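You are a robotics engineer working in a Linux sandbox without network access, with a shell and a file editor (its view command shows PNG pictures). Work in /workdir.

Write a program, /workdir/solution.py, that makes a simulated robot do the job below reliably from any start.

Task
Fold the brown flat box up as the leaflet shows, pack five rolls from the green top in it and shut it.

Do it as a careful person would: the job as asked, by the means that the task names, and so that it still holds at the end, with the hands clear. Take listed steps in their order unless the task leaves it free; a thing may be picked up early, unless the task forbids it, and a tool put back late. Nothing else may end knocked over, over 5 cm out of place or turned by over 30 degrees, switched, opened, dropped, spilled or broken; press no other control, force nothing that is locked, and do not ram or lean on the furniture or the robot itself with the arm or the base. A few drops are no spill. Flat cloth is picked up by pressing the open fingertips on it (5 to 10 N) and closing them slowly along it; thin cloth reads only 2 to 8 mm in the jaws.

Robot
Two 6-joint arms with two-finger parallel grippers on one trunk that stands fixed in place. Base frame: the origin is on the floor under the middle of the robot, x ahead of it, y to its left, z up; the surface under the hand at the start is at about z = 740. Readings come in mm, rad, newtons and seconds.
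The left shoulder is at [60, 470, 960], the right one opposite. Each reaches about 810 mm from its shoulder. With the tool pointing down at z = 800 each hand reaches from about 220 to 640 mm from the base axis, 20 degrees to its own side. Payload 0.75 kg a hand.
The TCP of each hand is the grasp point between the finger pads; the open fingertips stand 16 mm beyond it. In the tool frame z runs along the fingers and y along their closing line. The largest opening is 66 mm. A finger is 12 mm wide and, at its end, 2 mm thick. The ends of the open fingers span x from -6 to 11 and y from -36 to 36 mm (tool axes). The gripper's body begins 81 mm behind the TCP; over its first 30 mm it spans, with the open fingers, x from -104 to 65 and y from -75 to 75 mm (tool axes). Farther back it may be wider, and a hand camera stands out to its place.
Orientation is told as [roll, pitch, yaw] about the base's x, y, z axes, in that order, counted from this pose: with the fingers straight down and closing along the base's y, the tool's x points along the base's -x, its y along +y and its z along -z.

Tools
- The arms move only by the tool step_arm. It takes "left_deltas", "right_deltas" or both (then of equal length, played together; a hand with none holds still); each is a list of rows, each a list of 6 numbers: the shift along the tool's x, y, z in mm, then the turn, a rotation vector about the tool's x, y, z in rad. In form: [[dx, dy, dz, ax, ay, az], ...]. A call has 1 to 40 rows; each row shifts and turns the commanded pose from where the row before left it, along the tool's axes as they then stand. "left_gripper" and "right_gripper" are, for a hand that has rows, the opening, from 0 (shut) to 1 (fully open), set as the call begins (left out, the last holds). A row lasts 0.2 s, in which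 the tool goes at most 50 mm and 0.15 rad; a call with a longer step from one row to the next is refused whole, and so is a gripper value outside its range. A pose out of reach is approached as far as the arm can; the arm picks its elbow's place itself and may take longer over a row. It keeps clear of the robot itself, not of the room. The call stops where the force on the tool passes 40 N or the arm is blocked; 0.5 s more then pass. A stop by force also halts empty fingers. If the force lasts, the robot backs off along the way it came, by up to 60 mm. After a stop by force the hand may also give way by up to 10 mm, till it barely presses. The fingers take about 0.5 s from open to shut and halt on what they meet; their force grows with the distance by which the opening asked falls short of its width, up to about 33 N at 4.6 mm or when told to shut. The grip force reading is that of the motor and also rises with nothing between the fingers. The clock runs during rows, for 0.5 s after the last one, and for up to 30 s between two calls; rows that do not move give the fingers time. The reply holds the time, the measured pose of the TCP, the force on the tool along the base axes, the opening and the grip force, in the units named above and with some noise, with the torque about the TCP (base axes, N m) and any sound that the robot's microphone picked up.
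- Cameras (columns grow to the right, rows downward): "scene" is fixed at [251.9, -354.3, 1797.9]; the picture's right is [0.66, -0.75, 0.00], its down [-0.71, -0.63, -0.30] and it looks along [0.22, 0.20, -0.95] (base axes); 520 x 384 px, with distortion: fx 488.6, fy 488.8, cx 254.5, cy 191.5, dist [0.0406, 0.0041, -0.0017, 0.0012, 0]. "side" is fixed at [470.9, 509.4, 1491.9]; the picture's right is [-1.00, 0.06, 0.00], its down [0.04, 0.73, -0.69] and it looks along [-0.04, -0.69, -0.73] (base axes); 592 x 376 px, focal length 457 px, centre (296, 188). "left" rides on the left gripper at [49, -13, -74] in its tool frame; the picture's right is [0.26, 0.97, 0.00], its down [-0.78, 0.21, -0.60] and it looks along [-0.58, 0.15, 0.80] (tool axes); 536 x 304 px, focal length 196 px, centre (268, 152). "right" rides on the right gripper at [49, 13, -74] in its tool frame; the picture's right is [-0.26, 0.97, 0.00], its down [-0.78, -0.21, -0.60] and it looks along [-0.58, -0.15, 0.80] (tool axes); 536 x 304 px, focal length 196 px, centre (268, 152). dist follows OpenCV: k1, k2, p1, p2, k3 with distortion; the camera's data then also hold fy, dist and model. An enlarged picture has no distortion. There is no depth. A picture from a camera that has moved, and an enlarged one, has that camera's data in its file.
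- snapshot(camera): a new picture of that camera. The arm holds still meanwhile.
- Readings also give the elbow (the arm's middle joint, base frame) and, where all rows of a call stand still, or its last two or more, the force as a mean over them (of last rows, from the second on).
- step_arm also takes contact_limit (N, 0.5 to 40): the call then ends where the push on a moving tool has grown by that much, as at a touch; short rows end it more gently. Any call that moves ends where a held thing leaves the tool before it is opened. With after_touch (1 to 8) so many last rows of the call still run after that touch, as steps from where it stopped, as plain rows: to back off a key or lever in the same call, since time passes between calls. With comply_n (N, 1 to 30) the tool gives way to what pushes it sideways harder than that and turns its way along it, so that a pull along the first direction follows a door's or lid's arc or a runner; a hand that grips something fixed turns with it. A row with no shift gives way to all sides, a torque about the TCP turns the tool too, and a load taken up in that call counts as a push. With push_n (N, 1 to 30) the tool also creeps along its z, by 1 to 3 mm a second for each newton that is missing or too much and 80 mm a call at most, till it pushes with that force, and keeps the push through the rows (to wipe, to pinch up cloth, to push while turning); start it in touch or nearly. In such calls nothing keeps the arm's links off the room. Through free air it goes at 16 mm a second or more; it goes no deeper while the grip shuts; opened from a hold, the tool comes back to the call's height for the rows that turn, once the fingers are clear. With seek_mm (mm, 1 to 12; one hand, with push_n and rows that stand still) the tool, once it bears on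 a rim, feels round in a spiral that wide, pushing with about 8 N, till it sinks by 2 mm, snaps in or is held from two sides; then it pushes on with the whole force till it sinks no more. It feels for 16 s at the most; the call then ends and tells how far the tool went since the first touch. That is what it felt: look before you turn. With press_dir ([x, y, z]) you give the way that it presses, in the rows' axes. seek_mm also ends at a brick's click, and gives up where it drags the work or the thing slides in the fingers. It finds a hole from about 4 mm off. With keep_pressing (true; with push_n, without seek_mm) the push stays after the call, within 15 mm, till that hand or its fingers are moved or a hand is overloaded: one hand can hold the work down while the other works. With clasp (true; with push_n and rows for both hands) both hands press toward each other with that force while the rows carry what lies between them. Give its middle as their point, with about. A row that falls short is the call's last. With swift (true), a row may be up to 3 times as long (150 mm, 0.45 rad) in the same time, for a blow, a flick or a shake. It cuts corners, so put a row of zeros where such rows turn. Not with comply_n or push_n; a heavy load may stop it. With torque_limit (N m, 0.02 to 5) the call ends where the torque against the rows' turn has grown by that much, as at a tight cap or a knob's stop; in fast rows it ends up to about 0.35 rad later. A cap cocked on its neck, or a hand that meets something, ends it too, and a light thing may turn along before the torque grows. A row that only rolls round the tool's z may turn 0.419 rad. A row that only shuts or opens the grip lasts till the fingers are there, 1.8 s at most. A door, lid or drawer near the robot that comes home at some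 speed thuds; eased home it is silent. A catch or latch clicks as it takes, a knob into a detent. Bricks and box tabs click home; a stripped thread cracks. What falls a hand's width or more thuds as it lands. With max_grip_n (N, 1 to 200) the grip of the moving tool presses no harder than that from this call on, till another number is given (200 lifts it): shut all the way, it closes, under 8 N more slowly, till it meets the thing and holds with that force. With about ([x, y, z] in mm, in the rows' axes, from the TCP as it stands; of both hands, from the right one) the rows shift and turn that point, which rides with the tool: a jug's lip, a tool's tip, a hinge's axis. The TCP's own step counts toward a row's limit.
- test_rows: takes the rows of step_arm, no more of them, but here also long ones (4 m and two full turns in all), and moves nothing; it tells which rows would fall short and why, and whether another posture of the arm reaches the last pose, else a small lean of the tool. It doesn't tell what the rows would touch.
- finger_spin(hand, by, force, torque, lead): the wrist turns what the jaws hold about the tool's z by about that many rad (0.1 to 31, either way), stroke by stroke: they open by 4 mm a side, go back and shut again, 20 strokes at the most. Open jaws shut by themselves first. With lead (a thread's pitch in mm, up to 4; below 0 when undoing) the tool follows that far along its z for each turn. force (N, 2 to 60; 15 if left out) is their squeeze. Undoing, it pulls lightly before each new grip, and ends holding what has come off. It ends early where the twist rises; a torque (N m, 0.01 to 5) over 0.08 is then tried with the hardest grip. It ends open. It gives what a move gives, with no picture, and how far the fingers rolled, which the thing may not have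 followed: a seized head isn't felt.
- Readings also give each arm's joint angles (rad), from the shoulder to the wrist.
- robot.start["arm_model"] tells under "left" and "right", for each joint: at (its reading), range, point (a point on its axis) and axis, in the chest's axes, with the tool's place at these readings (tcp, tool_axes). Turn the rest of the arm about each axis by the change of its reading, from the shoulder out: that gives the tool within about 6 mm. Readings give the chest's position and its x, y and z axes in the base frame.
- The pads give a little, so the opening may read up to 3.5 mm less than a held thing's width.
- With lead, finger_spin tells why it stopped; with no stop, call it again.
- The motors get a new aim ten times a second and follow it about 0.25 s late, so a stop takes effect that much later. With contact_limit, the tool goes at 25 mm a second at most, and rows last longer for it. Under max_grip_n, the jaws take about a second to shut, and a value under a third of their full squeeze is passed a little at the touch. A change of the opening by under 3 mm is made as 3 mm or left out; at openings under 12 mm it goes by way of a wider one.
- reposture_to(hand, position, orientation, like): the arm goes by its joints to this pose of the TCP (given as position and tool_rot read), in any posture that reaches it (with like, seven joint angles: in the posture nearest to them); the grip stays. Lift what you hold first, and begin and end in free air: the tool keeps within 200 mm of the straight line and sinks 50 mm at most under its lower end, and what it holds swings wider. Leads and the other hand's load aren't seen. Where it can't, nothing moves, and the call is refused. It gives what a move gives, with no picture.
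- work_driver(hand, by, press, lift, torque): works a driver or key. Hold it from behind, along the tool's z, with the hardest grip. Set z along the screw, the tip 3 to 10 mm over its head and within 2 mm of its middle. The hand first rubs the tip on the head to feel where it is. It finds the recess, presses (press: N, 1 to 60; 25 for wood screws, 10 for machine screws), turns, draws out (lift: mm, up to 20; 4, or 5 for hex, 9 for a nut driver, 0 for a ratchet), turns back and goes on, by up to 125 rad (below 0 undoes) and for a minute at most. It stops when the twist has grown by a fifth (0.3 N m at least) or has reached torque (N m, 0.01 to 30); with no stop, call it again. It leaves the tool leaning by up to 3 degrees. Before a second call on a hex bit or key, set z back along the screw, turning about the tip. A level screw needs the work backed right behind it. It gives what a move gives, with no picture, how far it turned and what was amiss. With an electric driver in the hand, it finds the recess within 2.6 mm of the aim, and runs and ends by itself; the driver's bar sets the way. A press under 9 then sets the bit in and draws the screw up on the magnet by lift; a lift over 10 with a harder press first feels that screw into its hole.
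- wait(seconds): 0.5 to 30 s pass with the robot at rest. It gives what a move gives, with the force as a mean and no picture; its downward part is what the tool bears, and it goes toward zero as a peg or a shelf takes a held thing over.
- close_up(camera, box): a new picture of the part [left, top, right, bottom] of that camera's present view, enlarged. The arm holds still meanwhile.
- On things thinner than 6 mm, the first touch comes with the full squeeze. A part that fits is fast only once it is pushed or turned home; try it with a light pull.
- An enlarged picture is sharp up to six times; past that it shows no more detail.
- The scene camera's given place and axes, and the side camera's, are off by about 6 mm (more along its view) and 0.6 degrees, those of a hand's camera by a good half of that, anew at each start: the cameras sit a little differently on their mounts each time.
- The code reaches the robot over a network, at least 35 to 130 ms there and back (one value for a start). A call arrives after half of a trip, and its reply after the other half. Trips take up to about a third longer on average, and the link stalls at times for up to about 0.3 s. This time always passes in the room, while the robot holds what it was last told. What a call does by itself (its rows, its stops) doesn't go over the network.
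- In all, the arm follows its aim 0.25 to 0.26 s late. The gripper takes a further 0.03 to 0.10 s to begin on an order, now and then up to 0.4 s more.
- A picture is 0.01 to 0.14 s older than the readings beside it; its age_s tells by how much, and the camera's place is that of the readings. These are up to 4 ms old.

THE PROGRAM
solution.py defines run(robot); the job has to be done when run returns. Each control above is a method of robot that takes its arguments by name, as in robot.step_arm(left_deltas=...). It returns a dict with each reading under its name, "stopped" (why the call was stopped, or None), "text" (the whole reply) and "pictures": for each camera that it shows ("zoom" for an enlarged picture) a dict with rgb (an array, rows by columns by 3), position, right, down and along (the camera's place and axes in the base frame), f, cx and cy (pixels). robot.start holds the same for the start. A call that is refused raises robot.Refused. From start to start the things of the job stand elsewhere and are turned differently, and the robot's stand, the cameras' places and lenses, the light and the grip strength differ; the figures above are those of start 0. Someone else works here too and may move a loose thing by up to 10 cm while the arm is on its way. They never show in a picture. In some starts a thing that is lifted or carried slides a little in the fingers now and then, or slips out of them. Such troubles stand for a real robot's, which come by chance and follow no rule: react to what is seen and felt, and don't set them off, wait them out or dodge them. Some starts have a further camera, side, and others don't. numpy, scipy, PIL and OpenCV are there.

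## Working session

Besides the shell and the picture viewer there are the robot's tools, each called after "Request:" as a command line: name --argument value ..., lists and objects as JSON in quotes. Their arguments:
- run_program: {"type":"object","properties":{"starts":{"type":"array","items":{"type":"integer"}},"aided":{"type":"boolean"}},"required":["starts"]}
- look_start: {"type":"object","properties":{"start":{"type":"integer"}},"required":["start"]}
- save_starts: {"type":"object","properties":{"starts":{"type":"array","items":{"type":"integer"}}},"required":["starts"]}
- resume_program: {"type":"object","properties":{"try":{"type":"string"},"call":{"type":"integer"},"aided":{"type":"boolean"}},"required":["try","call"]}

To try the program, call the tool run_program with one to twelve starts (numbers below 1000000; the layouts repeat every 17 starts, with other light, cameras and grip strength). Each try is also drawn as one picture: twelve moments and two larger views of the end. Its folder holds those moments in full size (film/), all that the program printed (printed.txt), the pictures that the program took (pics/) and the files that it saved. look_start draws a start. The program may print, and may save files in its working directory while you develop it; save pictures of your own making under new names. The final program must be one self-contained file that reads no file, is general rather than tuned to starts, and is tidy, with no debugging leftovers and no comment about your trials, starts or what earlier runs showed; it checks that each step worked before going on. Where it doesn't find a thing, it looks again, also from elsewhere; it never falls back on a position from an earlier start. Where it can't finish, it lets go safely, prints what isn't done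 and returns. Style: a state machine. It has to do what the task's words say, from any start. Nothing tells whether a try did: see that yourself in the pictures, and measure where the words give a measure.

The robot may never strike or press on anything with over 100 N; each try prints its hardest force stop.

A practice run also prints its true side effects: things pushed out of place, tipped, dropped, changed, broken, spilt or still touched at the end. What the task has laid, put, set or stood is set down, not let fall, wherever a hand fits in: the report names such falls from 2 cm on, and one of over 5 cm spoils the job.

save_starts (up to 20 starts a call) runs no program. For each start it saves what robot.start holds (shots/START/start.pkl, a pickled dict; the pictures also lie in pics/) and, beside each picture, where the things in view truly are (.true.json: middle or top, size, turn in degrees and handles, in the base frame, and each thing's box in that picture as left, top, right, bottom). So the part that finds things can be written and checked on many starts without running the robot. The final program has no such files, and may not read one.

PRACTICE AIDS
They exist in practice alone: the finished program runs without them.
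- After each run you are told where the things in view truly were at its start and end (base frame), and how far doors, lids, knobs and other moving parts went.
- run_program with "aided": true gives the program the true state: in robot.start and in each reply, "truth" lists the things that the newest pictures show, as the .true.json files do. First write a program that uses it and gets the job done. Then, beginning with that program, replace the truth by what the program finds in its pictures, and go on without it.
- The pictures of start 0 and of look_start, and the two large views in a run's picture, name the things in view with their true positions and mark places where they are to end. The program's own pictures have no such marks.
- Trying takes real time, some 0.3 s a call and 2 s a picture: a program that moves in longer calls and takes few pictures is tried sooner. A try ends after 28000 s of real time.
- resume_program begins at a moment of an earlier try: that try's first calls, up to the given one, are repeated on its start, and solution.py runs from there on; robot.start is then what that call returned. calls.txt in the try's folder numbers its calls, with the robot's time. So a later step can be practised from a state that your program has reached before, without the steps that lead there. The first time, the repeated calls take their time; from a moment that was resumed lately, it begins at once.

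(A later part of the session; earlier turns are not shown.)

```bash
cd /workdir; for s in 1 3; do echo "## $s"; awk '/MARK lock/{c++} c==1' runs/070_start$s/log.txt | sed '/SETBACK/q' | cut -c1-175 | tail -32; done
```

```text
## 1
440 661s fold_to:1529 L8 tip -33,77,63 miss 2,-0,5 w51 g2 F-8,11,7 | FFE=107 FS=66 front=90 inner=13 NBE=57 NFE=90 NS=92 rim=43 box 428 -109 0 
441 662s fold_to:1529 L1 tip -33,76,62 miss 2,-1,4 w51 g2 F-6,11,9 | FFE=109 FS=66 front=90 inner=13 NBE=57 NFE=90 NS=92 rim=45 box 428 -109 0 
442 663s fold_to:1529 L3 tip -33,71,55 miss 2,-1,7 w50 g1 F-10,15,10 | FFE=117 FS=73 front=90 inner=15 NBE=57 NFE=90 NS=92 rim=58 box 428 -109 0 
443 664s fold_to:1529 L1 tip -33,71,54 miss 2,-2,6 w50 g1 F1,0,13 | FFE=118 FS=74 front=91 inner=15 NBE=57 NFE=90 NS=92 rim=60 box 428 -109 0 
444 665s let_side_go:1516 R1 tip -103,-25,30 miss 3,-0,0 w2 g21 F11,8,-11 | FFE=119 FS=75 front=90 inner=14 NBE=57 NFE=90 NS=91 rim=61 box 427 -110 0 
445 666s let_side_go:1517 R1 tip -103,-25,31 miss 2,-0,1 w30 g0 F5,5,-7 | FFE=119 FS=75 front=90 inner=14 NBE=57 NFE=90 NS=89 rim=61 box 427 -110 0 
446 667s let_side_go:1518 R2 tip -105,-23,81 miss 2,2,1 w30 g0 F8,6,-6 | FFE=119 FS=75 front=90 inner=14 NBE=57 NFE=90 NS=88 rim=62 box 427 -110 0 
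447 670s hold_side:1507 R10 tip 114,-24,73 miss -1,1,-2 w48 g0 F-14,-5,2 | FBE=59 FFE=120 FS=76 front=90 inner=14 NFE=90 NS=88 rim=62 box 427 -110 0 
448 671s hold_side:1509 R3 tip 114,-24,31 miss -1,1,1 w48 g0 F3,2,4 | FBE=59 FFE=120 FS=76 front=90 inner=14 NFE=90 NS=88 rim=63 box 427 -110 0 
449 672s hold_side:1509 R1 tip 115,-24,29 miss -0,1,-1 w48 g0 F3,2,4 | FBE=59 FFE=121 FS=76 front=90 inner=14 NFE=90 NS=88 rim=63 box 427 -110 0 
450 673s hold_side:1510 R3 tip 108,-25,33 miss 3,0,3 w2 g21 F18,7,-7 | FBE=59 FFE=90 FS=92 front=88 inner=14 NFE=90 NS=88 rim=76 box 427 -110 -1 UP 743 1 
451 674s let_side_go:1516 R1 tip 106,-26,30 miss 1,-1,0 w2 g21 F-13,-7,3 | back=-1 FBE=59 FFE=90 FS=92 front=88 inner=14 NFE=90 NS=88 rim=77 box 425 -110 -1 
452 675s let_side_go:1517 R1 tip 106,-26,30 miss 1,-1,0 w30 g0 F-4,-2,3 | FBE=59 FFE=89 FS=88 front=88 inner=14 NFE=89 NS=88 rim=77 box 425 -110 -1 
453 676s let_side_go:1518 R3 tip 107,-24,85 miss 1,1,5 w30 g0 F-2,0,-6 | FBE=59 FFE=89 FS=88 front=88 inner=14 NFE=89 NS=88 rim=78 box 425 -110 -1 
454 SEE right roll_lip_over:1544 ok clash 0.01 0.1s box 420 -115 -1.5 err [-4.6 -4.8 -0.5] rim=62/78 inner=20/14
455 677s roll_lip_over:1549 L3 tip -38,71,41 miss -3,6,-6 w40 g0 F-10,13,6 | FBE=59 FFE=92 FS=89 front=89 inner=14 NFE=92 NS=89 rim=92 box 425 -106 -1 
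456 678s roll_lip_over:1549 L3 tip -37,71,30 miss -2,6,-7 w40 g1 F-9,13,9 | FBE=59 FFE=93 FS=91 front=91 inner=27 NFE=93 NS=91 rim=98 box 425 -106 -1 
457 680s roll_lip_over:1549 L3 tip -39,73,17 miss -4,8,-11 w37 g1 F-8,14,6 | FBE=59 FFE=91 FS=91 front=90 inner=48 NFE=92 NS=91 rim=98 box 425 -105 -1 
458 681s roll_lip_over:1549 L3 tip -38,75,9 miss -3,8,-12 w33 g2 F-11,20,8 | FBE=59 FFE=90 FS=90 front=90 inner=54 NFE=90 NS=90 rim=98 box 424 -101 -1 
   stop; forces before ([-10.9, 20.0, 8.5], [4.1, 2.3, -4.9]) after [12.8, -20.8, 2.3] [0.4, 0.3, -1.2]
459 682s roll_lip_over:1549 L2 tip -38,73,7 miss -3,4,-7 w27 g18 F13,-20,2 | FBE=59 FFE=90 FS=90 front=90 inner=63 NFE=90 NS=90 rim=96 box 425 -107 -1 [stopped: stopped in row
460 683s roll_lip_over:1549 L1 tip -41,69,8 miss -6,0,-6 w26 g16 F-11,20,3 | FBE=59 FFE=90 FS=90 front=89 inner=65 NFE=90 NS=90 rim=96 box 422 -111 -2 
461 684s roll_lip_over:1549 L2 tip -41,69,10 miss -6,-4,-1 w25 g19 F-13,22,4 | back=1 FBE=59 FFE=90 FS=90 front=89 inner=68 NFE=90 NS=90 rim=93 box 422 -111 -2 UP 743 1 
462 686s roll_lip_over:1549 L2 tip -41,73,12 miss -6,-5,2 w22 g18 F14,-26,-4 | back=2 FBE=59 FFE=90 FS=89 front=89 inner=77 NFE=90 NS=89 rim=87 box 421 -109 -2 UP 744 1 
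463 687s click_tabs:1562 L2 tip -40,75,12 miss -5,-3,3 w35 g3 F4,-6,-4 | FBE=59 FFE=90 FS=89 front=88 inner=66 NBE=57 NFE=90 NS=89 rim=84 box 421 -103 -3 
464 688s click_tabs:1563 L3 tip -41,75,29 miss -1,-3,6 w35 g3 F10,-19,-6 | FBE=59 FFE=90 FS=89 front=88 inner=65 NFE=90 NS=89 rim=83 box 420 -101 -3 UP 753 2 
465 689s click_tabs:1563 L1 tip -42,78,24 miss -2,-0,1 w35 g2 F4,-8,2 | back=1 FBE=59 FFE=90 FS=89 front=88 inner=65 NFE=90 NS=89 rim=83 box 418 -98 -3 UP 747 3 
466 691s click_tabs:1564 L3 tip -43,79,23 miss -3,1,-0 w20 g20 F-7,11,2 | back=2 FBE=59 FFE=90 FS=89 front=89 inner=77 NFE=90 NS=89 rim=87 box 418 -103 -3 UP 747 3 
467 692s click_tabs:1567 L4 tip -46,78,21 miss -6,0,-2 w20 g20 F-6,16,4 | back=2 FBE=59 FFE=90 FS=89 front=89 inner=78 NFE=90 NS=89 rim=87 box 416 -103 -1 UP 744 2 
468 693s click_tabs:1567 L3 tip -47,78,22 miss -7,-1,-2 w21 g21 F-9,22,7 | back=2 FBE=59 FFE=90 FS=89 front=89 inner=78 NFE=90 NS=89 rim=86 box 415 -104 -1 UP 745 2 
469 694s click_tabs:1567 L3 tip -47,76,22 miss -7,-2,-2 w21 g21 F-10,22,6 | FBE=59 FFE=91 FS=89 front=90 inner=84 NBE=57 NFE=91 NS=89 rim=81 box 415 -106 -1 UP 745 2 
!!! SETBACK lock a pose is out of the left hand's reach joints:806 <- plan:826 <- push:889 <- click_tabs:1567 <- lock:1714
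## 3
406 608s fold_to:1529 L8 tip -35,79,56 miss 0,2,-3 w50 g0 F-9,13,2 | FFE=61 front=3 inner=3 NBE=62 NFE=65 NS=91 rim=37 box 433 -112 -1 
407 609s fold_to:1529 L1 tip -36,77,58 miss -1,0,-1 w50 g0 F-0,-1,-7 | FFE=61 front=3 inner=3 NBE=62 NFE=65 NS=91 rim=37 box 433 -112 -1 
408 610s fold_to:1529 L3 tip -34,75,46 miss 1,3,-2 w50 g1 F-10,14,3 | FFE=61 FS=62 front=2 inner=3 NBE=62 NFE=65 NS=91 rim=37 box 433 -112 -1 
409 611s fold_to:1529 L1 tip -33,74,46 miss 2,2,-2 w50 g0 F-10,15,2 | FFE=61 FS=62 front=2 inner=3 NBE=62 NFE=65 NS=91 rim=37 box 433 -112 -1 
410 612s let_side_go:1516 R1 tip -105,-26,31 miss 1,-1,1 w2 g33 F9,7,-7 | FFE=61 FS=62 front=3 inner=3 NBE=62 NFE=65 NS=91 rim=37 box 425 -108 1 
411 613s let_side_go:1517 R1 tip -106,-25,31 miss -0,-0,1 w30 g0 F8,8,-7 | FFE=61 FS=62 front=13 inner=3 NBE=62 NFE=58 NS=74 rim=37 box 425 -108 1 
412 614s let_side_go:1518 R2 tip -109,-25,80 miss -2,-0,-0 w30 g0 F4,4,-7 | FFE=61 FS=62 front=13 inner=3 NBE=62 NFE=58 NS=74 rim=37 box 426 -108 0 
413 616s hold_side:1507 R10 tip 114,-26,73 miss -2,-1,-2 w48 g0 F-16,-8,2 | FBE=61 FFE=61 FS=62 front=13 inner=3 NFE=58 NS=74 rim=37 box 426 -108 0 
414 618s hold_side:1509 R3 tip 115,-24,28 miss -1,1,-2 w48 g0 F4,2,4 | FBE=61 FFE=61 FS=62 front=13 inner=3 NFE=58 NS=74 rim=37 box 426 -108 0 
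415 618s hold_side:1509 R1 tip 114,-23,28 miss -2,2,-2 w48 g0 F15,7,-6 | FBE=61 FFE=61 FS=62 front=13 inner=3 NFE=58 NS=74 rim=37 box 426 -108 0 
416 620s hold_side:1510 R3 tip 104,-21,33 miss -0,4,3 w2 g33 F17,7,0 | FBE=61 FFE=60 FS=92 inner=3 NFE=58 NS=74 rim=37 box 423 -106 1 
417 620s let_side_go:1516 R1 tip 107,-23,32 miss 1,2,2 w2 g33 F-15,-9,6 | FBE=61 FFE=60 FS=91 front=2 inner=3 NFE=58 NS=74 rim=37 box 425 -107 0 
418 621s let_side_go:1517 R1 tip 107,-24,29 miss 2,1,-1 w30 g0 F-16,-7,3 | FBE=61 FFE=60 FS=74 front=13 inner=3 NFE=58 NS=74 rim=37 box 425 -107 0 
419 623s let_side_go:1518 R3 tip 108,-23,82 miss 2,2,2 w30 g0 F-2,-1,-7 | FBE=61 FFE=60 FS=72 front=13 inner=3 NFE=58 NS=74 rim=37 box 421 -107 1 
420 SEE right roll_lip_over:1544 FAIL clash 0.91 0.1s box 419 -108 -0.0 err [-2.3 -0.9 -1. ] front=90/13 rim=62/37 inner=20/3 FS=89/72 FFE=90/60 NS=89/74 NFE=90/58
420 SEE right roll_lip_over:1544 ok clash 0.04 0.1s box 417 -106 0.4 err [-4.3  0.8 -0.6] front=90/13 rim=62/37 inner=20/3 FFE=90/60 NS=81/74 NFE=90/58
421 624s roll_lip_over:1549 L2 tip -37,73,35 miss -2,8,-13 w40 g0 F-9,15,4 | FBE=61 FFE=60 FS=72 front=13 inner=3 NFE=58 NS=74 rim=37 box 421 -107 1 
422 625s roll_lip_over:1549 L3 tip -39,76,19 miss -4,11,-17 w40 g0 F-10,14,3 | FBE=61 FFE=60 FS=72 front=13 inner=3 NFE=58 NS=74 rim=37 box 421 -107 1 
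423 626s roll_lip_over:1549 L3 tip -39,77,10 miss -4,12,-18 w36 g0 F-10,18,3 | FBE=61 FFE=60 FS=72 front=13 inner=3 NFE=58 NS=74 rim=37 box 421 -107 1 
424 627s roll_lip_over:1549 L3 tip -39,76,6 miss -4,9,-15 w32 g1 F-12,20,6 | FBE=61 FFE=60 FS=72 front=10 inner=3 NFE=58 NS=74 rim=37 box 421 -107 1 
425 628s roll_lip_over:1549 L2 tip -38,75,3 miss -3,6,-12 w27 g1 F-12,22,8 | FBE=61 FFE=60 FS=72 front=6 inner=3 NFE=58 NS=74 rim=37 box 421 -107 1 
426 630s roll_lip_over:1549 L2 tip -38,75,3 miss -3,2,-8 w19 g0 F-13,21,6 | FBE=61 FFE=60 FS=72 front=8 inner=3 NFE=58 NS=74 rim=37 box 421 -108 1 
427 630s roll_lip_over:1549 L2 tip -37,80,3 miss -2,2,-7 w0 g24 F13,-25,-6 | FBE=61 FFE=60 FS=72 front=13 inner=3 NFE=58 NS=74 rim=37 box 421 -103 0 
428 632s click_tabs:1562 L2 tip -36,81,6 miss -1,3,-4 w36 g0 F-7,12,-4 | FBE=61 FFE=60 FS=72 front=13 inner=3 NFE=57 NS=74 rim=37 box 421 -96 0 
429 633s click_tabs:1563 L3 tip -38,78,23 miss 2,0,-0 w36 g0 F9,-18,-6 | FBE=61 FFE=60 FS=72 front=13 inner=3 NFE=57 NS=74 rim=37 box 421 -96 0 
430 634s click_tabs:1563 L1 tip -39,78,24 miss 1,0,0 w36 g0 F10,-19,-6 | FBE=61 FFE=60 FS=72 front=13 inner=3 NFE=57 NS=74 rim=37 box 421 -96 0 
431 635s click_tabs:1564 L3 tip -39,78,24 miss 1,0,1 w0 g26 F8,-17,-5 | FBE=61 FFE=60 FS=72 front=13 inner=3 NFE=57 NS=74 rim=37 box 421 -96 0 
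432 636s click_tabs:1567 L4 tip -48,85,8 miss -8,7,-16 w0 g26 F-9,19,3 | FBE=61 FFE=60 FS=72 front=13 inner=3 NFE=57 NS=74 rim=37 box 421 -96 0 
433 638s click_tabs:1567 L3 tip -50,83,5 miss -10,5,-18 w0 g26 F-10,22,3 | FBE=61 FFE=60 FS=72 front=13 inner=3 NFE=57 NS=74 rim=37 box 421 -96 0 
434 639s click_tabs:1567 L3 tip -51,82,5 miss -11,4,-18 w0 g26 F-11,25,3 | FBE=61 FFE=60 FS=72 front=13 inner=3 NBE=62 NFE=57 NS=74 rim=37 box 421 -96 0 
435 640s click_tabs:1567 L3 tip -52,81,5 miss -12,3,-18 w0 g26 F-12,27,4 | FBE=61 FFE=60 FS=72 front=13 inner=3 NBE=62 NFE=57 NS=74 rim=37 box 421 -96 0 
!!! SETBACK lock a pose is out of the left hand's reach joints:806 <- plan:826 <- push:889 <- click_tabs:1567 <- lock:1714
```

```bash
cd /workdir; f(){ echo "## $1"; awk '/MARK lock/{c++} c==1' runs/$1/log.txt | sed '/SETBACK/q' | sed '/MARK lid/q' | grep -E "$2" | sed -E 's/ [0-9]+s / /; s/ (FBE|NBE|back)=-?[0-9]+//g; s/roll_lip_over/rlo/' | cut -c1-150; }; for r in 070_start0 070_start15 070_start7 070_start5; do f $r ':1549|click_tabs'; done; f 070_start3 '^(39[0-9]|40[0-6])'
```

```text
## 070_start0
399 rlo:1549 L3 tip -38,69,43 miss -3,4,-4 w40 g1 F-10,15,7 | FFE=94 FS=89 front=90 inner=9 NFE=94 NS=89 rim=89 box 429 -109 -2 
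400 rlo:1549 L3 tip -37,69,33 miss -2,4,-3 w40 g0 F-9,14,9 | FFE=93 FS=91 front=91 inner=20 NFE=93 NS=91 rim=98 box 429 -109 -2 
401 rlo:1549 L3 tip -37,71,22 miss -2,5,-6 w35 g2 F-8,13,7 | FFE=91 FS=91 front=90 inner=42 NFE=91 NS=91 rim=98 box 429 -108 -2 
402 rlo:1549 L3 tip -38,72,13 miss -3,5,-8 w32 g2 F-10,20,6 | FFE=90 FS=91 front=90 inner=52 NFE=90 NS=91 rim=98 box 429 -106 -2 
403 rlo:1549 L2 tip -37,72,11 miss -2,3,-3 w26 g13 F-12,21,11 | FFE=90 FS=90 front=90 inner=60 NFE=90 NS=90 rim=98 box 429 -109 -2 
404 rlo:1549 L2 tip -37,71,11 miss -2,-2,0 w24 g33 F-10,17,8 | FFE=90 FS=90 front=89 inner=64 NFE=90 NS=90 rim=96 box 429 -110 -2 
405 rlo:1549 L2 tip -37,76,12 miss -2,-2,2 w14 g26 F8,-13,4 | FFE=90 FS=88 front=89 inner=100 NFE=90 NS=88 rim=72 box 429 -111 -2 
406 click_tabs:1562 L2 tip -37,78,10 miss -2,-0,1 w36 g0 F9,-14,-1 | FFE=90 FS=88 front=90 inner=109 NFE=90 NS=88 rim=70 box 429 -112 -2 
407 click_tabs:1563 L3 tip -41,80,20 miss -1,2,-3 w36 g0 F10,-17,-6 | FFE=90 FS=88 front=90 inner=109 NFE=90 NS=88 rim=70 box 429 -112 -2 
408 click_tabs:1563 L1 tip -41,79,22 miss -1,1,-2 w36 g0 F9,-15,-6 | FFE=90 FS=88 front=90 inner=109 NFE=90 NS=88 rim=70 box 429 -112 -2 
409 click_tabs:1564 L3 tip -40,78,23 miss -0,0,-0 w9 g33 F8,-13,-0 | FFE=90 FS=88 front=90 inner=109 NFE=90 NS=88 rim=70 box 430 -111 -2 UP 745 2 
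410 click_tabs:1567 L4 tip -40,79,22 miss -0,1,-1 w8 g33 F-6,15,9 | FFE=90 FS=88 front=90 inner=106 NFE=90 NS=88 rim=74 box 430 -110 -2 
411 click_tabs:1567 L3 tip -40,79,22 miss -0,1,-1 w9 g33 F-6,17,10 | FFE=90 FS=89 front=90 inner=102 NFE=90 NS=89 rim=78 box 430 -110 -1 
412 click_tabs:1567 L3 tip -41,78,22 miss -1,-0,-2 w10 g33 F-6,19,11 | FFE=90 FS=89 front=90 inner=100 NFE=90 NS=89 rim=80 box 430 -111 -1 [heard: cli
413 click_tabs:1568 L2 tip -43,78,22 miss -3,0,-2 w8 g33 F10,-19,-2 | FFE=90 FS=89 front=90 inner=100 NFE=90 NS=89 rim=80 box 428 -111 -1 
414 click_tabs:1569 L2 tip -45,80,17 miss -5,2,-7 w40 g0 F9,-19,-5 | FFE=90 FS=89 front=90 inner=99 NFE=90 NS=89 rim=80 box 428 -111 -1 
415 click_tabs:1570 L2 tip -41,78,79 miss -1,0,-2 w40 g0 F-2,3,-6 | FFE=90 FS=89 front=90 inner=99 NFE=90 NS=89 rim=80 box 428 -111 -1 
## 070_start15
425 rlo:1549 L4 tip -40,67,43 miss -5,2,-5 w40 g1 F-11,12,7 | FFE=94 FS=87 front=90 inner=28 NFE=94 NS=87 rim=76 box 425 -110 -3 
426 rlo:1549 L3 tip -38,69,29 miss -3,5,-8 w40 g1 F-11,13,8 | FFE=93 FS=90 front=90 inner=30 NFE=93 NS=90 rim=98 box 426 -110 -3 
427 rlo:1549 L3 tip -39,72,17 miss -4,7,-12 w38 g1 F-11,13,5 | FFE=90 FS=90 front=90 inner=46 NFE=90 NS=90 rim=98 box 426 -108 -4 
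428 rlo:1549 L3 tip -38,74,10 miss -3,7,-11 w32 g2 F-11,18,7 | FFE=90 FS=90 front=90 inner=54 NFE=90 NS=90 rim=98 box 426 -106 -4 
429 rlo:1549 L2 tip -37,72,9 miss -2,3,-6 w25 g22 F-12,21,9 | FFE=90 FS=90 front=89 inner=64 NFE=90 NS=90 rim=97 box 427 -111 -4 
430 rlo:1549 L2 tip -37,72,9 miss -2,-1,-2 w25 g29 F-14,18,9 | FFE=90 FS=90 front=89 inner=65 NFE=90 NS=90 rim=95 box 427 -111 -4 
431 rlo:1549 L2 tip -37,80,9 miss -2,1,-1 w9 g11 F11,-18,-3 | FFE=89 FS=88 front=90 inner=110 NFE=89 NS=88 rim=70 box 427 -112 -4 
432 click_tabs:1562 L2 tip -37,80,8 miss -2,2,-1 w36 g0 F10,-16,-2 | FFE=90 FS=88 front=90 inner=109 NFE=90 NS=88 rim=70 box 427 -111 -4 
433 click_tabs:1563 L3 tip -41,81,19 miss -1,3,-4 w36 g0 F11,-17,-4 | FFE=90 FS=88 front=90 inner=109 NFE=90 NS=88 rim=70 box 427 -111 -4 
434 click_tabs:1563 L1 tip -42,79,22 miss -2,1,-2 w36 g0 F8,-12,-6 | FFE=90 FS=88 front=90 inner=109 NFE=90 NS=88 rim=70 box 427 -111 -4 
435 click_tabs:1564 L3 tip -43,79,22 miss -3,1,-1 w9 g29 F8,-13,-1 | FFE=90 FS=88 front=90 inner=109 NFE=90 NS=88 rim=70 box 428 -111 -3 UP 745 2 
436 click_tabs:1567 L4 tip -42,80,22 miss -2,2,-2 w8 g29 F-9,16,14 | FFE=90 FS=88 front=90 inner=110 NFE=90 NS=88 rim=70 box 428 -109 -3 
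437 click_tabs:1567 L3 tip -42,81,21 miss -2,2,-2 w9 g29 F-9,18,12 | FFE=90 FS=89 front=90 inner=105 NFE=90 NS=89 rim=76 box 428 -110 -3 
438 click_tabs:1567 L3 tip -43,78,21 miss -3,0,-2 w10 g29 F-11,21,12 | FFE=90 FS=89 front=90 inner=100 NFE=90 NS=89 rim=80 box 428 -113 -3 [heard: cli
439 click_tabs:1568 L2 tip -45,79,21 miss -5,1,-3 w8 g29 F11,-18,-0 | FFE=90 FS=89 front=90 inner=101 NFE=90 NS=89 rim=80 box 426 -111 -3 
440 click_tabs:1569 L2 tip -46,80,19 miss -6,1,-4 w40 g0 F10,-17,-5 | FFE=90 FS=89 front=90 inner=100 NFE=90 NS=89 rim=79 box 426 -111 -3 
441 click_tabs:1570 L2 tip -42,78,79 miss -2,0,-2 w40 g0 F-1,3,-6 | FFE=90 FS=89 front=90 inner=100 NFE=90 NS=89 rim=79 box 426 -111 -3 
## 070_start7
592 rlo:1549 L2 tip -36,68,41 miss -1,4,-7 w40 g1 F-9,14,6 | FFE=90 FS=89 front=90 inner=10 NFE=90 NS=89 rim=91 box 428 -103 -1 
593 rlo:1549 L3 tip -35,69,31 miss -0,4,-5 w40 g1 F-7,11,9 | FFE=90 FS=90 front=90 inner=23 NFE=90 NS=90 rim=98 box 428 -103 -1 
594 rlo:1549 L3 tip -36,70,19 miss -1,4,-9 w35 g3 F8,-13,2 | FFE=90 FS=90 front=90 inner=42 NFE=90 NS=90 rim=98 box 428 -102 -1 [stopped: stopped in r
595 rlo:1549 L1 tip -37,71,19 miss -2,6,-9 w35 g3 F0,2,2 | FFE=90 FS=90 front=90 inner=42 NFE=90 NS=90 rim=98 box 427 -101 -1 
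596 rlo:1549 L3 tip -38,70,19 miss -3,3,-2 w31 g3 F-9,18,5 | FFE=90 FS=90 front=90 inner=49 NFE=90 NS=90 rim=98 box 425 -103 0 
597 rlo:1549 L2 tip -38,69,16 miss -3,-1,1 w26 g4 F10,-18,1 | FFE=90 FS=90 front=90 inner=57 NFE=90 NS=90 rim=98 box 426 -107 0 [stopped: stopped in r
598 rlo:1549 L1 tip -38,69,16 miss -3,-1,1 w26 g4 F-11,21,6 | FFE=90 FS=90 front=90 inner=57 NFE=90 NS=90 rim=98 box 426 -107 0 
599 rlo:1549 L2 tip -38,69,16 miss -3,-5,5 w23 g21 F-11,19,7 | FFE=90 FS=90 front=90 inner=61 NFE=90 NS=90 rim=97 box 426 -108 0 
600 rlo:1549 L2 tip -39,72,16 miss -4,-6,7 w22 g18 F13,-23,-3 | FFE=90 FS=90 front=89 inner=64 NFE=90 NS=90 rim=96 box 425 -106 0 
601 click_tabs:1562 L2 tip -39,74,15 miss -4,-4,5 w36 g1 F12,-21,1 | FFE=90 FS=90 front=88 inner=53 NFE=90 NS=90 rim=93 box 425 -98 -1 
602 click_tabs:1563 L3 tip -40,76,30 miss -0,-2,7 w36 g2 F9,-16,-6 | FFE=90 FS=89 front=88 inner=51 NFE=90 NS=89 rim=91 box 424 -95 0 UP 748 3 
603 click_tabs:1563 L1 tip -39,74,31 miss 1,-4,8 w36 g2 F-6,9,4 | FFE=90 FS=89 front=88 inner=51 NFE=90 NS=89 rim=91 box 425 -96 -1 UP 748 3 
604 click_tabs:1564 L3 tip -38,73,32 miss 2,-5,8 w20 g21 F-8,14,4 | FFE=90 FS=90 front=89 inner=67 NFE=90 NS=90 rim=94 box 426 -104 0 UP 750 3 
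605 click_tabs:1567 L4 tip -44,78,22 miss -4,0,-1 w20 g21 F-6,16,3 | FFE=90 FS=90 front=89 inner=68 NFE=90 NS=90 rim=94 box 422 -99 1 UP 743 1 
606 click_tabs:1567 L3 tip -46,77,23 miss -6,-1,0 w21 g21 F-7,19,5 | FFE=90 FS=90 front=89 inner=68 NFE=90 NS=90 rim=93 box 421 -101 1 UP 743 1 
607 click_tabs:1567 L3 tip -45,75,25 miss -5,-3,2 w21 g21 F-8,20,6 | FFE=90 FS=89 front=90 inner=73 NFE=90 NS=89 rim=88 box 421 -102 1 UP 743 1 
608 click_tabs:1567 L3 tip -44,73,27 miss -4,-5,4 w22 g22 F-6,19,8 | FFE=90 FS=89 front=90 inner=75 NFE=90 NS=89 rim=87 box 421 -105 0 UP 744 2 
!!! SETBACK lock a pose is out of the left hand's reach joints:806 <- plan:826 <- push:889 <- click_tabs:1567 <- lock:1714
## 070_start5
472 rlo:1549 L3 tip -39,68,40 miss -4,3,-7 w40 g1 F-9,12,7 | FFE=90 FS=89 front=90 inner=14 NFE=90 NS=89 rim=90 box 427 -111 -1 
473 rlo:1549 L3 tip -37,68,31 miss -2,3,-5 w41 g1 F-8,11,9 | FFE=90 FS=90 front=90 inner=24 NFE=90 NS=90 rim=97 box 427 -111 -1 
474 rlo:1549 L3 tip -38,71,19 miss -3,5,-9 w36 g2 F-8,12,6 | FFE=90 FS=90 front=90 inner=43 NFE=90 NS=90 rim=98 box 427 -108 -1 
475 rlo:1549 L3 tip -38,73,8 miss -3,6,-13 w31 g3 F-10,16,6 | FFE=90 FS=90 front=90 inner=56 NFE=90 NS=90 rim=98 box 427 -108 -1 
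476 rlo:1549 L2 tip -37,71,7 miss -2,2,-8 w26 g18 F-1,3,1 | FFE=90 FS=90 front=90 inner=63 NFE=90 NS=90 rim=96 box 427 -111 -1 [stopped: stopped in ro
477 rlo:1549 L1 tip -39,70,7 miss -4,1,-8 w26 g18 F11,-16,8 | FFE=90 FS=90 front=89 inner=64 NFE=90 NS=90 rim=96 box 426 -113 -1 
478 rlo:1549 L2 tip -40,71,10 miss -5,-3,-1 w24 g19 F-11,19,4 | FFE=90 FS=90 front=89 inner=70 NFE=90 NS=90 rim=92 box 425 -113 -2 UP 743 1 
479 rlo:1549 L2 tip -39,75,12 miss -4,-3,3 w16 g18 F-3,3,-5 | FFE=90 FS=89 front=89 inner=95 NFE=90 NS=89 rim=75 box 425 -112 -2 UP 744 2 
480 click_tabs:1562 L2 tip -38,76,13 miss -3,-2,3 w36 g0 F7,-13,-4 | FFE=90 FS=89 front=89 inner=98 NFE=90 NS=89 rim=74 box 426 -112 -2 
481 click_tabs:1563 L3 tip -39,75,32 miss 1,-4,9 w36 g0 F10,-16,-5 | FFE=90 FS=89 front=89 inner=98 NFE=90 NS=89 rim=74 box 426 -112 -2 
482 click_tabs:1563 L1 tip -41,78,26 miss -1,0,3 w36 g0 F5,-6,1 | FFE=90 FS=89 front=89 inner=98 NFE=90 NS=89 rim=74 box 426 -112 -2 
483 click_tabs:1564 L3 tip -42,79,26 miss -2,1,2 w12 g22 F-4,8,1 | FFE=90 FS=89 front=89 inner=98 NFE=90 NS=89 rim=74 box 425 -111 -2 
484 click_tabs:1567 L4 tip -42,78,26 miss -2,-0,2 w12 g22 F-5,15,7 | FFE=90 FS=89 front=89 inner=99 NFE=90 NS=89 rim=73 box 425 -111 -2 
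485 click_tabs:1567 L3 tip -42,77,25 miss -2,-1,2 w13 g22 F-5,17,9 | FFE=91 FS=88 front=90 inner=101 NFE=91 NS=88 rim=71 box 425 -112 -2 
486 click_tabs:1567 L3 tip -43,76,25 miss -3,-2,1 w14 g22 F-7,21,9 | FFE=91 FS=88 front=90 inner=102 NFE=91 NS=88 rim=70 box 424 -114 -2 
!!! SETBACK lock a pose is out of the left hand's reach joints:806 <- plan:826 <- push:889 <- click_tabs:1567 <- lock:1714
## 070_start3
394 rlo:1532 L16 tip -33,226,43 miss 2,1,0 w5 g0 F-8,6,5 | FS=62 front=42 inner=5 NFE=60 NS=63 rim=19 box 423 -109 0 
395 unpin:1362 R6 tip 0,-33,100 miss 2,1,2 w50 g0 F-2,-2,-8 | FS=62 front=42 inner=5 NFE=60 NS=63 rim=19 box 423 -110 0 
396 hold_side:1507 R6 tip -113,-28,76 miss 2,-3,1 w47 g0 F9,8,-5 | FFE=62 front=42 inner=5 NFE=60 NS=63 rim=19 box 423 -110 0 
397 hold_side:1509 R3 tip -113,-27,32 miss 2,-2,2 w47 g0 F1,1,5 | FFE=62 front=42 inner=5 NFE=60 NS=63 rim=19 box 423 -110 0 
398 hold_side:1509 R1 tip -115,-26,30 miss 0,-1,-0 w47 g0 F3,1,5 | FFE=62 front=42 inner=5 NFE=60 NS=63 rim=19 box 423 -110 0 
399 hold_side:1510 R3 tip -103,-25,31 miss 2,0,1 w2 g33 F-10,-7,5 | FFE=61 front=1 inner=5 NFE=65 NS=92 rim=19 box 428 -110 -1 
400 hold_side:1512 R3 tip -102,-25,31 miss 3,0,2 w2 g32 F-8,-5,15 | FFE=61 inner=5 NFE=65 NS=92 rim=19 box 428 -110 -1 
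401 rlo:1535 L2 tip -32,209,21 miss 3,2,1 w5 g0 F-7,7,5 | FFE=61 inner=5 NFE=65 NS=92 rim=19 box 428 -110 -1 
402 rlo:1535 L1 tip -33,208,19 miss 2,1,-1 w5 g0 F-3,1,4 | FFE=61 inner=5 NFE=65 NS=92 rim=19 box 429 -109 -1 
403 rlo:1536 L13 tip -26,159,51 miss 9,7,0 w5 g0 F2,6,-4 | FFE=61 front=3 inner=16 NFE=64 NS=91 rim=47 box 433 -115 -2 
404 fold_to:1529 L23 tip -36,82,79 miss -1,3,-3 w5 g0 F-10,11,2 | FFE=61 front=4 inner=3 NFE=65 NS=90 rim=37 box 433 -112 -1 
405 fold_to:1529 L1 tip -35,79,81 miss -0,0,-1 w5 g0 F-10,11,2 | FFE=61 front=4 inner=3 NFE=65 NS=90 rim=37 box 433 -112 -1 
406 fold_to:1529 L8 tip -35,79,56 miss 0,2,-3 w50 g0 F-9,13,2 | FFE=61 front=3 inner=3 NFE=65 NS=91 rim=37 box 433 -112 -1 
```

```bash
cd /workdir; f(){ echo "## $1"; sed -n '/MARK front_wall/,/:1536/p' runs/$1/log.txt | sed '/:1536/q' | grep -E "lift_front|look_at_front|hold_side:1510|:1536" | sed -E 's/ [0-9]+s / /; s/ (FBE|NBE|back)=-?[0-9]+//g; s/roll_lip_over/rlo/; s/ miss [-0-9,]+ w[0-9]+ g[0-9]+//; s/clash.*\]//' | cut -c1-130; }; for r in 070_start3 070_start4 070_start0 070_start15 070_start5; do f $r; done
```

```text
## 070_start3
385 look_at_front:1481 L14 tip -46,127,118 F-12,17,-1 | FS=71 inner=3 NFE=57 NS=74 rim=17 box 423 -108 0 
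386 SEE left look_at_front:1481 ok  front=2/0 rim=10/17 inner=8/3
387 lift_front:1494 L10 tip 3,192,47 F4,-3,4 | FFE=60 FS=71 inner=3 NS=74 rim=17 box 423 -108 0 
388 lift_front:1495 L6 tip -0,156,20 F-10,9,5 | FFE=60 inner=3 NFE=57 NS=74 rim=17 box 423 -108 0 
389 lift_front:1495 L1 tip 2,151,20 F-11,9,4 | FFE=60 inner=3 NFE=57 NS=74 rim=17 box 423 -108 0 
390 lift_front:1498 L35 tip 5,50,81 F-15,18,4 | FFE=96 FS=62 front=90 inner=5 NFE=96 rim=22 box 423 -109 0 
391 lift_front:1500 L16 tip 3,163,103 F12,-10,-6 | FFE=62 FS=62 front=42 inner=5 NS=63 rim=19 box 423 -109 0 
392 look_at_front:1481 L8 tip -44,125,121 F-10,16,-2 | FS=62 front=42 inner=5 NFE=60 NS=63 rim=19 box 423 -109 0 
393 SEE left look_at_front:1481 ok  front=42/42 rim=20/19 inner=5/5 NS=67/63 NFE=56/60
399 hold_side:1510 R3 tip -103,-25,31 F-10,-7,5 | FFE=61 front=1 inner=5 NFE=65 NS=92 rim=19 box 428 -110 -1 
403 rlo:1536 L13 tip -26,159,51 F2,6,-4 | FFE=61 front=3 inner=16 NFE=64 NS=91 rim=47 box 433 -115 -2 
## 070_start4
343 look_at_front:1481 L14 tip -46,124,122 F-12,18,-2 | FS=74 inner=-1 NFE=56 NS=76 rim=23 box 426 -111 0 
344 SEE left look_at_front:1481 ok  front=2/0 rim=11/23 inner=9/-1 NFE=60/56
345 lift_front:1494 L10 tip -1,190,49 F2,-2,3 | FFE=54 FS=74 inner=-1 NS=76 rim=23 box 426 -111 0 
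346 lift_front:1495 L6 tip -0,153,20 F-11,9,4 | FFE=54 FS=74 inner=-1 NFE=56 rim=23 box 426 -111 0 
347 lift_front:1495 L1 tip -0,151,21 F-9,9,5 | FFE=54 FS=74 inner=-1 NFE=56 rim=23 box 426 -111 0 
348 lift_front:1498 L35 tip 4,48,85 F-13,19,4 | FFE=96 FS=61 front=87 inner=3 NFE=95 rim=33 box 426 -112 -1 
349 lift_front:1500 L16 tip -1,162,101 F12,-10,-5 | FFE=58 FS=61 front=40 inner=1 NS=63 rim=25 box 426 -112 -1 
350 look_at_front:1481 L8 tip -45,125,122 F-12,16,-1 | FS=61 front=40 inner=1 NFE=59 NS=63 rim=25 box 426 -113 -1 
351 SEE left look_at_front:1481 ok  front=39/40 rim=22/25 inner=9/1 FS=67/61 NS=70/63
357 hold_side:1510 R3 tip -104,-23,32 F-10,-6,6 | FFE=55 inner=1 NFE=62 NS=92 rim=25 box 429 -113 -1 
361 rlo:1536 L13 tip -28,155,48 F6,2,-7 | FFE=54 front=2 inner=10 NFE=57 NS=91 rim=55 box 433 -118 -2 
## 070_start0
363 look_at_front:1481 L14 tip -47,126,123 F-12,17,-0 | FS=73 inner=-1 NFE=64 NS=76 rim=22 box 422 -108 -1 
364 SEE left look_at_front:1481 ok  front=2/0 rim=11/22 inner=8/-1
365 lift_front:1494 L9 tip 0,193,47 F3,-1,4 | FFE=58 FS=73 inner=-1 NS=76 rim=22 box 422 -108 -1 
366 lift_front:1495 L6 tip 3,153,21 F-11,10,4 | FFE=58 FS=73 inner=-1 NFE=64 rim=22 box 422 -108 -1 
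367 lift_front:1495 L1 tip 0,151,22 F9,-8,-6 | FFE=58 FS=73 inner=-1 NFE=64 rim=22 box 422 -108 -1 
368 lift_front:1498 L35 tip 5,49,83 F-13,19,4 | FFE=96 FS=63 front=88 inner=3 NFE=96 rim=30 box 422 -109 -1 
369 lift_front:1500 L16 tip -2,164,100 F12,-10,-6 | FFE=60 FS=63 front=42 inner=1 NS=66 rim=24 box 422 -109 -1 
370 look_at_front:1481 L8 tip -45,126,122 F-12,18,-2 | FS=63 front=42 inner=1 NFE=65 NS=66 rim=24 box 422 -109 -1 
371 SEE left look_at_front:1481 ok  front=40/42 rim=22/24 inner=5/1 FS=66/63 NS=70/66
377 hold_side:1510 R3 tip -104,-24,31 F-9,-6,5 | FFE=59 front=9 inner=1 NFE=75 NS=90 rim=24 box 427 -109 -1 
381 rlo:1536 L13 tip -27,157,50 F1,6,-4 | FFE=59 front=10 inner=10 NFE=76 NS=90 rim=47 box 430 -112 -2 
## 070_start15
389 look_at_front:1481 L14 tip -45,127,117 F-8,11,-1 | FS=73 inner=10 NFE=62 NS=74 rim=13 box 415 -107 0 
390 SEE left look_at_front:1481 ok  front=2/0 rim=9/13 inner=9/10 NFE=67/62
391 lift_front:1494 L10 tip -2,192,46 F2,-2,4 | FFE=53 FS=73 inner=10 NS=74 rim=13 box 415 -107 0 
392 lift_front:1495 L6 tip -1,153,18 F-10,8,4 | FFE=53 FS=73 inner=10 NFE=62 rim=13 box 415 -107 0 
393 lift_front:1495 L1 tip -0,151,20 F0,-1,-5 | FFE=53 FS=73 inner=10 NFE=62 rim=13 box 415 -107 0 
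394 lift_front:1498 L35 tip 4,50,82 F-13,17,4 | FFE=95 FS=60 front=89 inner=13 NFE=94 rim=19 box 416 -109 -1 
395 lift_front:1500 L16 tip -0,164,101 F10,-10,-5 | FFE=58 FS=61 front=41 inner=12 NS=64 rim=16 box 416 -109 -1 
396 look_at_front:1481 L8 tip -45,126,121 F-12,16,-3 | FS=61 front=41 inner=12 NFE=63 NS=64 rim=16 box 416 -109 -1 
397 SEE left look_at_front:1481 ok  front=38/41 rim=28/16 inner=5/12 FS=66/61 NS=68/64 NFE=67/63
403 hold_side:1510 R3 tip -102,-23,32 F-8,-5,4 | FFE=54 front=9 inner=12 NFE=73 NS=90 rim=16 box 424 -109 -2 
407 rlo:1536 L13 tip -32,153,51 F-3,5,-4 | FFE=54 front=15 inner=24 NFE=74 NS=88 rim=31 box 426 -111 -2 
## 070_start5
437 look_at_front:1481 L14 tip -45,126,118 F-11,14,-1 | FS=78 inner=3 NFE=56 NS=74 rim=16 box 421 -110 0 
438 SEE left look_at_front:1481 ok  front=2/0 rim=9/16 inner=8/3 NFE=62/56
439 lift_front:1494 L10 tip 0,193,50 F2,-1,4 | FFE=68 FS=78 inner=3 NS=74 rim=16 box 421 -110 0 
440 lift_front:1495 L6 tip 0,158,19 F-10,10,8 | FFE=68 FS=78 inner=3 NFE=56 rim=16 box 421 -110 0 
441 lift_front:1495 L1 tip 1,155,19 F-9,7,4 | FFE=68 FS=78 inner=3 NFE=56 rim=16 box 421 -110 0 
442 lift_front:1498 L35 tip 5,49,81 F-10,15,6 | FFE=97 FS=71 front=91 inner=6 NFE=99 rim=21 box 422 -111 0 
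443 lift_front:1500 L16 tip 3,161,103 F10,-8,-5 | FFE=69 FS=72 front=43 inner=6 NS=62 rim=18 box 422 -112 0 
444 look_at_front:1481 L8 tip -44,124,119 F-10,15,-1 | FS=72 front=43 inner=6 NFE=61 NS=62 rim=18 box 422 -112 0 
445 SEE left look_at_front:1481 ok  front=43/43 rim=13/18 inner=12/6 NS=68/62
450 hold_side:1510 R3 tip -101,-22,32 F-7,-6,6 | FFE=69 front=29 inner=6 NFE=85 NS=90 rim=18 box 429 -111 -1 
454 rlo:1536 L13 tip -37,155,43 F1,2,-7 | FFE=69 front=34 inner=6 NFE=86 NS=90 rim=18 box 430 -111 -1 
```

```bash
cd /workdir; f(){ echo "## $1"; sed -n '/MARK shut/,/SETBACK/p' runs/$1/log.txt | sed '/SETBACK/q' | sed -E 's/ [0-9]+s / /; s/ (FBE|NBE|FFE|NFE|FS|NS|front|inner|rim)=-?[0-9/]+//g; s/ w[0-9]+ g[0-9]+//' | cut -c1-130 | awk 'NR<6||NR>15'; }; for r in 070_start0 070_start15; do f $r; done
```

```text
## 070_start0
=== MARK shut.705 real 604
706 look_at_lid:1778 R14 tip -148,-172,202 miss 2,-2,2 F-5,-10,-3 | NW=83 tuck=66 box 405 59 1 
707 SEE right look_at_lid:1778 ok clash 0.04 1.0s box 401 60 1.0 err [-4.3  1.1 -0. ]
708 shut:1804 L14 tip 1,129,80 miss 1,1,2 F3,-2,5 | NW=83 tuck=66 box 405 59 1 
709 SEE left shut:1804 ok clash 0.01 0.1s box 401 59 1.0 err [-4.4  0.4 -0. ]
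720 shut:1813 R1 tip 4,-63,60 miss 4,0,4 F1,-1,8 | back=90 lid=55 tuck=66 box 406 61 1 
721 shut:1813 R1 tip 4,-62,57 miss 4,-0,5 F-8,-9,8 | back=90 lid=58 tuck=66 box 406 61 1 
722 shut:1813 R1 tip 4,-61,56 miss 4,1,4 F2,0,7 | back=90 lid=59 tuck=66 box 406 61 1 
723 shut:1815 L9 tip 3,92,102 miss 3,-1,1 F-10,6,3 | back=90 lid=60 tuck=66 box 406 61 1 
724 shut:1815 L1 tip 2,90,101 miss 2,-3,-1 F11,-5,-6 | back=90 lid=60 tuck=66 box 405 61 1 
725 shut:1818 L6 tip 3,74,84 miss 3,1,-0 F-9,8,5 | back=90 lid=60 tuck=90 box 405 61 1 
726 shut:1818 L1 tip 2,73,84 miss 2,0,-1 F-1,3,3 | back=90 lid=60 tuck=91 box 405 61 1 
727 shut:1818 L2 tip 2,66,81 miss 2,3,-2 F-10,9,2 | back=90 lid=60 tuck=101 box 405 61 1 
728 shut:1818 L1 tip 2,65,82 miss 2,1,-1 F3,3,-7 | back=90 lid=59 tuck=103 box 405 61 1 
729 shut:1820 R2 tip 5,-61,56 miss 5,-0,7 F-11,-12,13 | back=90 lid=59 tuck=105 box 406 62 1 
730 shut:1820 R1 tip 5,-58,56 miss 5,2,7 F1,-4,10 | back=90 lid=58 tuck=108 box 407 65 2 
731 shut:1821 L3 tip 2,68,75 miss 2,2,1 F3,-2,4 | back=89 lid=63 tuck=103 box 407 65 2 
732 shut:1820 R2 tip 6,-59,53 miss 6,0,7 F-8,-7,10 | back=88 lid=65 tuck=101 box 407 65 2 
733 shut:1820 R1 tip 5,-57,53 miss 5,2,7 F1,-2,8 | back=89 lid=64 tuck=102 box 407 65 2 
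734 shut:1821 L3 tip 2,70,68 miss 2,1,2 F3,-1,5 | back=89 lid=66 tuck=103 box 407 65 2 
735 shut:1820 R2 tip 6,-58,50 miss 6,1,8 F-6,-6,13 | back=89 lid=67 tuck=101 box 407 65 2 
736 shut:1820 R1 tip 6,-56,50 miss 6,2,7 F1,-4,12 | back=90 lid=66 tuck=102 box 407 65 2 
737 shut:1821 L2 tip 2,73,62 miss 2,1,1 F2,-0,3 | back=90 lid=67 tuck=102 box 407 65 2 
738 shut:1822 L6 tip -0,131,97 miss -0,-1,-0 F10,-4,-7 | back=90 FW=89 lid=70 tuck=67 box 407 65 2 
739 shut:1824 R3 tip 4,-61,37 miss 4,-3,-0 F-8,-6,10 | back=88 FW=89 lid=84 tuck=58 box 406 65 2 
740 shut:1824 R3 tip 5,-60,34 miss 5,-3,1 F-5,-6,15 | back=88 FW=89 lid=88 tuck=40 box 406 65 2 
741 shut:1826 R7 tip -3,-102,88 miss -3,5,3 F9,8,-7 | back=60 FW=89 lid=52 NW=84 box 406 67 2 
=== MARK check.741 real 663
742 park:1262 R23 tip -113,-656,242 miss 1,2,-2 F-6,5,-4 | lid=47 tuck=52 box 406 67 2 
743 check:1839 L14 tip -30,149,110 miss 0,-1,-0 F10,-7,-2 | NW=84 tuck=52 box 406 67 2 
744 SEE left check:1839 ok clash 0.01 0.9s box 401 65 1.9 err [-5.3 -2.  -0.1] tuck=91/52 NW=90/84
!!! SETBACK check the lid does not stay shut check:1850
## 070_start15
=== MARK shut.727 real 630
728 look_at_lid:1778 R14 tip -149,-171,200 miss 1,-1,-0 F-4,-8,-0 | NW=86 tuck=69 box 386 17 1 
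729 SEE right look_at_lid:1778 ok clash 0.01 1.0s box 390 16 1.1 err [ 4.4 -1.2  0.1]
730 shut:1804 L14 tip 1,128,79 miss 1,1,1 F3,-1,5 | NW=86 tuck=69 box 386 17 1 
731 SEE left shut:1804 ok clash 0.01 0.1s box 390 16 0.9 err [ 4.3 -1.1 -0.1]
742 shut:1813 R1 tip 5,-63,58 miss 5,0,1 F3,-1,7 | back=90 lid=57 tuck=69 box 388 17 1 
743 shut:1813 R1 tip 5,-61,55 miss 5,0,3 F-9,-7,6 | back=90 lid=61 tuck=69 box 388 17 1 
744 shut:1813 R1 tip 4,-62,54 miss 4,0,3 F-1,-1,6 | back=90 lid=62 tuck=69 box 388 17 1 
745 shut:1815 L9 tip -1,92,99 miss -1,1,-1 F-8,6,2 | back=90 lid=63 tuck=69 box 388 17 1 
746 shut:1815 L1 tip 0,92,100 miss 0,0,0 F-2,1,-7 | back=90 lid=63 tuck=69 box 387 17 1 
747 shut:1818 L6 tip 0,74,83 miss 0,1,-1 F-7,8,4 | back=90 lid=64 tuck=92 box 387 17 1 
748 shut:1818 L1 tip 1,72,85 miss 1,-0,1 F0,2,-6 | back=90 lid=65 tuck=93 box 387 17 1 
749 shut:1818 L2 tip 1,65,81 miss 1,2,-1 F-7,10,4 | back=90 lid=65 tuck=105 box 387 17 1 
750 shut:1818 L1 tip 1,64,83 miss 1,1,1 F-1,4,-6 | back=90 lid=65 tuck=107 box 387 17 1 
751 shut:1820 R2 tip 4,-64,46 miss 4,-4,-2 F-8,-7,8 | back=86 lid=77 tuck=104 box 387 17 1 
752 shut:1820 R1 tip 4,-61,49 miss 4,-1,0 F1,-0,4 | back=86 lid=74 tuck=103 box 387 17 1 
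753 shut:1821 L3 tip 2,68,74 miss 2,1,-0 F3,0,4 | back=86 lid=74 tuck=97 box 387 17 1 
754 shut:1820 R2 tip 4,-62,46 miss 4,-3,1 F-8,-6,10 | back=86 lid=77 tuck=92 box 387 15 1 
755 shut:1820 R1 tip 4,-60,46 miss 4,-1,1 F2,-2,5 | back=86 lid=77 tuck=93 box 388 17 1 
756 shut:1821 L3 tip 3,71,65 miss 3,2,-1 F2,-2,4 | back=86 lid=77 tuck=94 box 387 18 0 
757 shut:1820 R2 tip 4,-60,43 miss 4,-2,1 F-7,-5,9 | back=86 lid=81 tuck=93 box 387 17 0 
758 shut:1820 R1 tip 4,-59,43 miss 4,-1,0 F-1,-0,4 | back=87 lid=81 tuck=93 box 388 18 0 
759 shut:1821 L2 tip 0,73,59 miss 0,2,-2 F3,-2,2 | back=87 lid=81 tuck=93 box 388 18 0 
760 shut:1822 L6 tip 2,132,98 miss 2,0,0 F8,-6,-6 | back=87 FW=88 lid=81 tuck=93 box 388 18 0 
761 shut:1824 R3 tip 4,-61,35 miss 4,-3,-3 F-4,-4,9 | back=87 FW=88 lid=90 tuck=89 box 387 18 0 
762 shut:1824 R3 tip 4,-61,31 miss 4,-4,-2 F-1,0,14 | back=88 FW=88 lid=95 tuck=85 box 387 17 0 
763 shut:1826 R7 tip 1,-105,86 miss 1,2,1 F8,6,-6 | back=88 lid=95 tuck=85 box 387 18 0 
=== MARK check.763 real 690
764 park:1262 R17 tip -102,-613,244 miss -0,2,-0 F-6,5,-5 | lid=95 NW=88 tuck=85 box 387 18 0 
765 check:1839 L14 tip -30,150,111 miss -0,-0,1 F8,-7,-2 | lid=95 NW=88 tuck=85 box 387 18 0 
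766 SEE left check:1839 ok clash 0.01 0.9s box 392 17 0.2 err [ 4.5 -0.7  0.2] lid=93/95 tuck=91/85
767 check:1846 L26 tip -1,56,97 miss -1,1,-3 F-11,13,-1 | FW=88 lid=95 NW=88 tuck=85 box 387 18 0 
768 check:1847 L1 tip -0,55,90 miss -0,-0,-0 F3,-3,5 | FW=88 lid=95 NW=88 tuck=85 box 387 18 0 
769 check:1847 L1 tip -1,55,89 miss -1,-0,-1 F0,-1,4 | FW=88 lid=95 NW=88 tuck=85 box 387 18 0 
770 check:1848 L9 tip -3,60,49 miss -3,5,-7 F3,-5,16 | lid=95 NW=88 tuck=85 box 387 18 0 
771 check:1849 L4 tip -1,56,109 miss -1,1,-1 F-2,2,-6 | FW=88 lid=95 NW=88 tuck=85 box 387 18 0 
772 check:1839 L26 tip -30,150,110 miss -0,-0,-0 F10,-9,-2 | lid=95 NW=88 tuck=85 box 387 18 0 
773 SEE left check:1839 ok clash 0.01 0.9s box 392 17 0.1 err [ 4.6 -0.8  0.1] lid=93/95 tuck=91/85
774 check:1846 L26 tip -1,57,98 miss -1,2,-2 F-11,14,-1 | FW=88 lid=95 NW=88 tuck=85 box 387 18 0 
775 check:1847 L1 tip -1,55,90 miss -1,0,-0 F2,-1,4 | FW=88 lid=95 NW=88 tuck=85 box 387 18 0 
776 check:1848 L9 tip -4,61,49 miss -4,6,-7 F-2,1,14 | lid=95 NW=88 tuck=85 box 387 18 0 
777 check:1849 L4 tip -1,56,111 miss -1,1,1 F-1,3,-6 | lid=95 NW=88 tuck=85 box 387 18 0 
778 check:1839 L26 tip -30,151,110 miss -0,1,-0 F9,-10,-2 | lid=95 NW=88 tuck=85 box 387 18 0 
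779 SEE left check:1839 ok clash 0.01 1.0s box 392 17 0.1 err [ 5.1 -1.5  0.1] lid=92/95 tuck=91/85
780 check:1846 L26 tip -1,57,99 miss -1,2,-1 F-11,13,1 | FW=88 lid=95 NW=88 tuck=85 box 387 18 0 
781 check:1847 L1 tip -1,57,87 miss -1,2,-3 F-3,4,3 | FW=88 lid=95 NW=88 tuck=85 box 387 18 0 
782 check:1847 L1 tip -2,58,85 miss -2,3,-5 F-9,10,-0 | lid=95 NW=88 tuck=85 box 387 18 0 
783 check:1848 L9 tip -4,61,49 miss -4,6,-7 F-1,-1,13 | lid=95 NW=88 tuck=85 box 387 18 0 
784 check:1849 L4 tip -0,55,112 miss -0,0,2 F-1,2,-7 | FW=88 lid=95 NW=88 tuck=85 box 387 18 0 
!!! SETBACK check the lid does not stay shut check:1850
```

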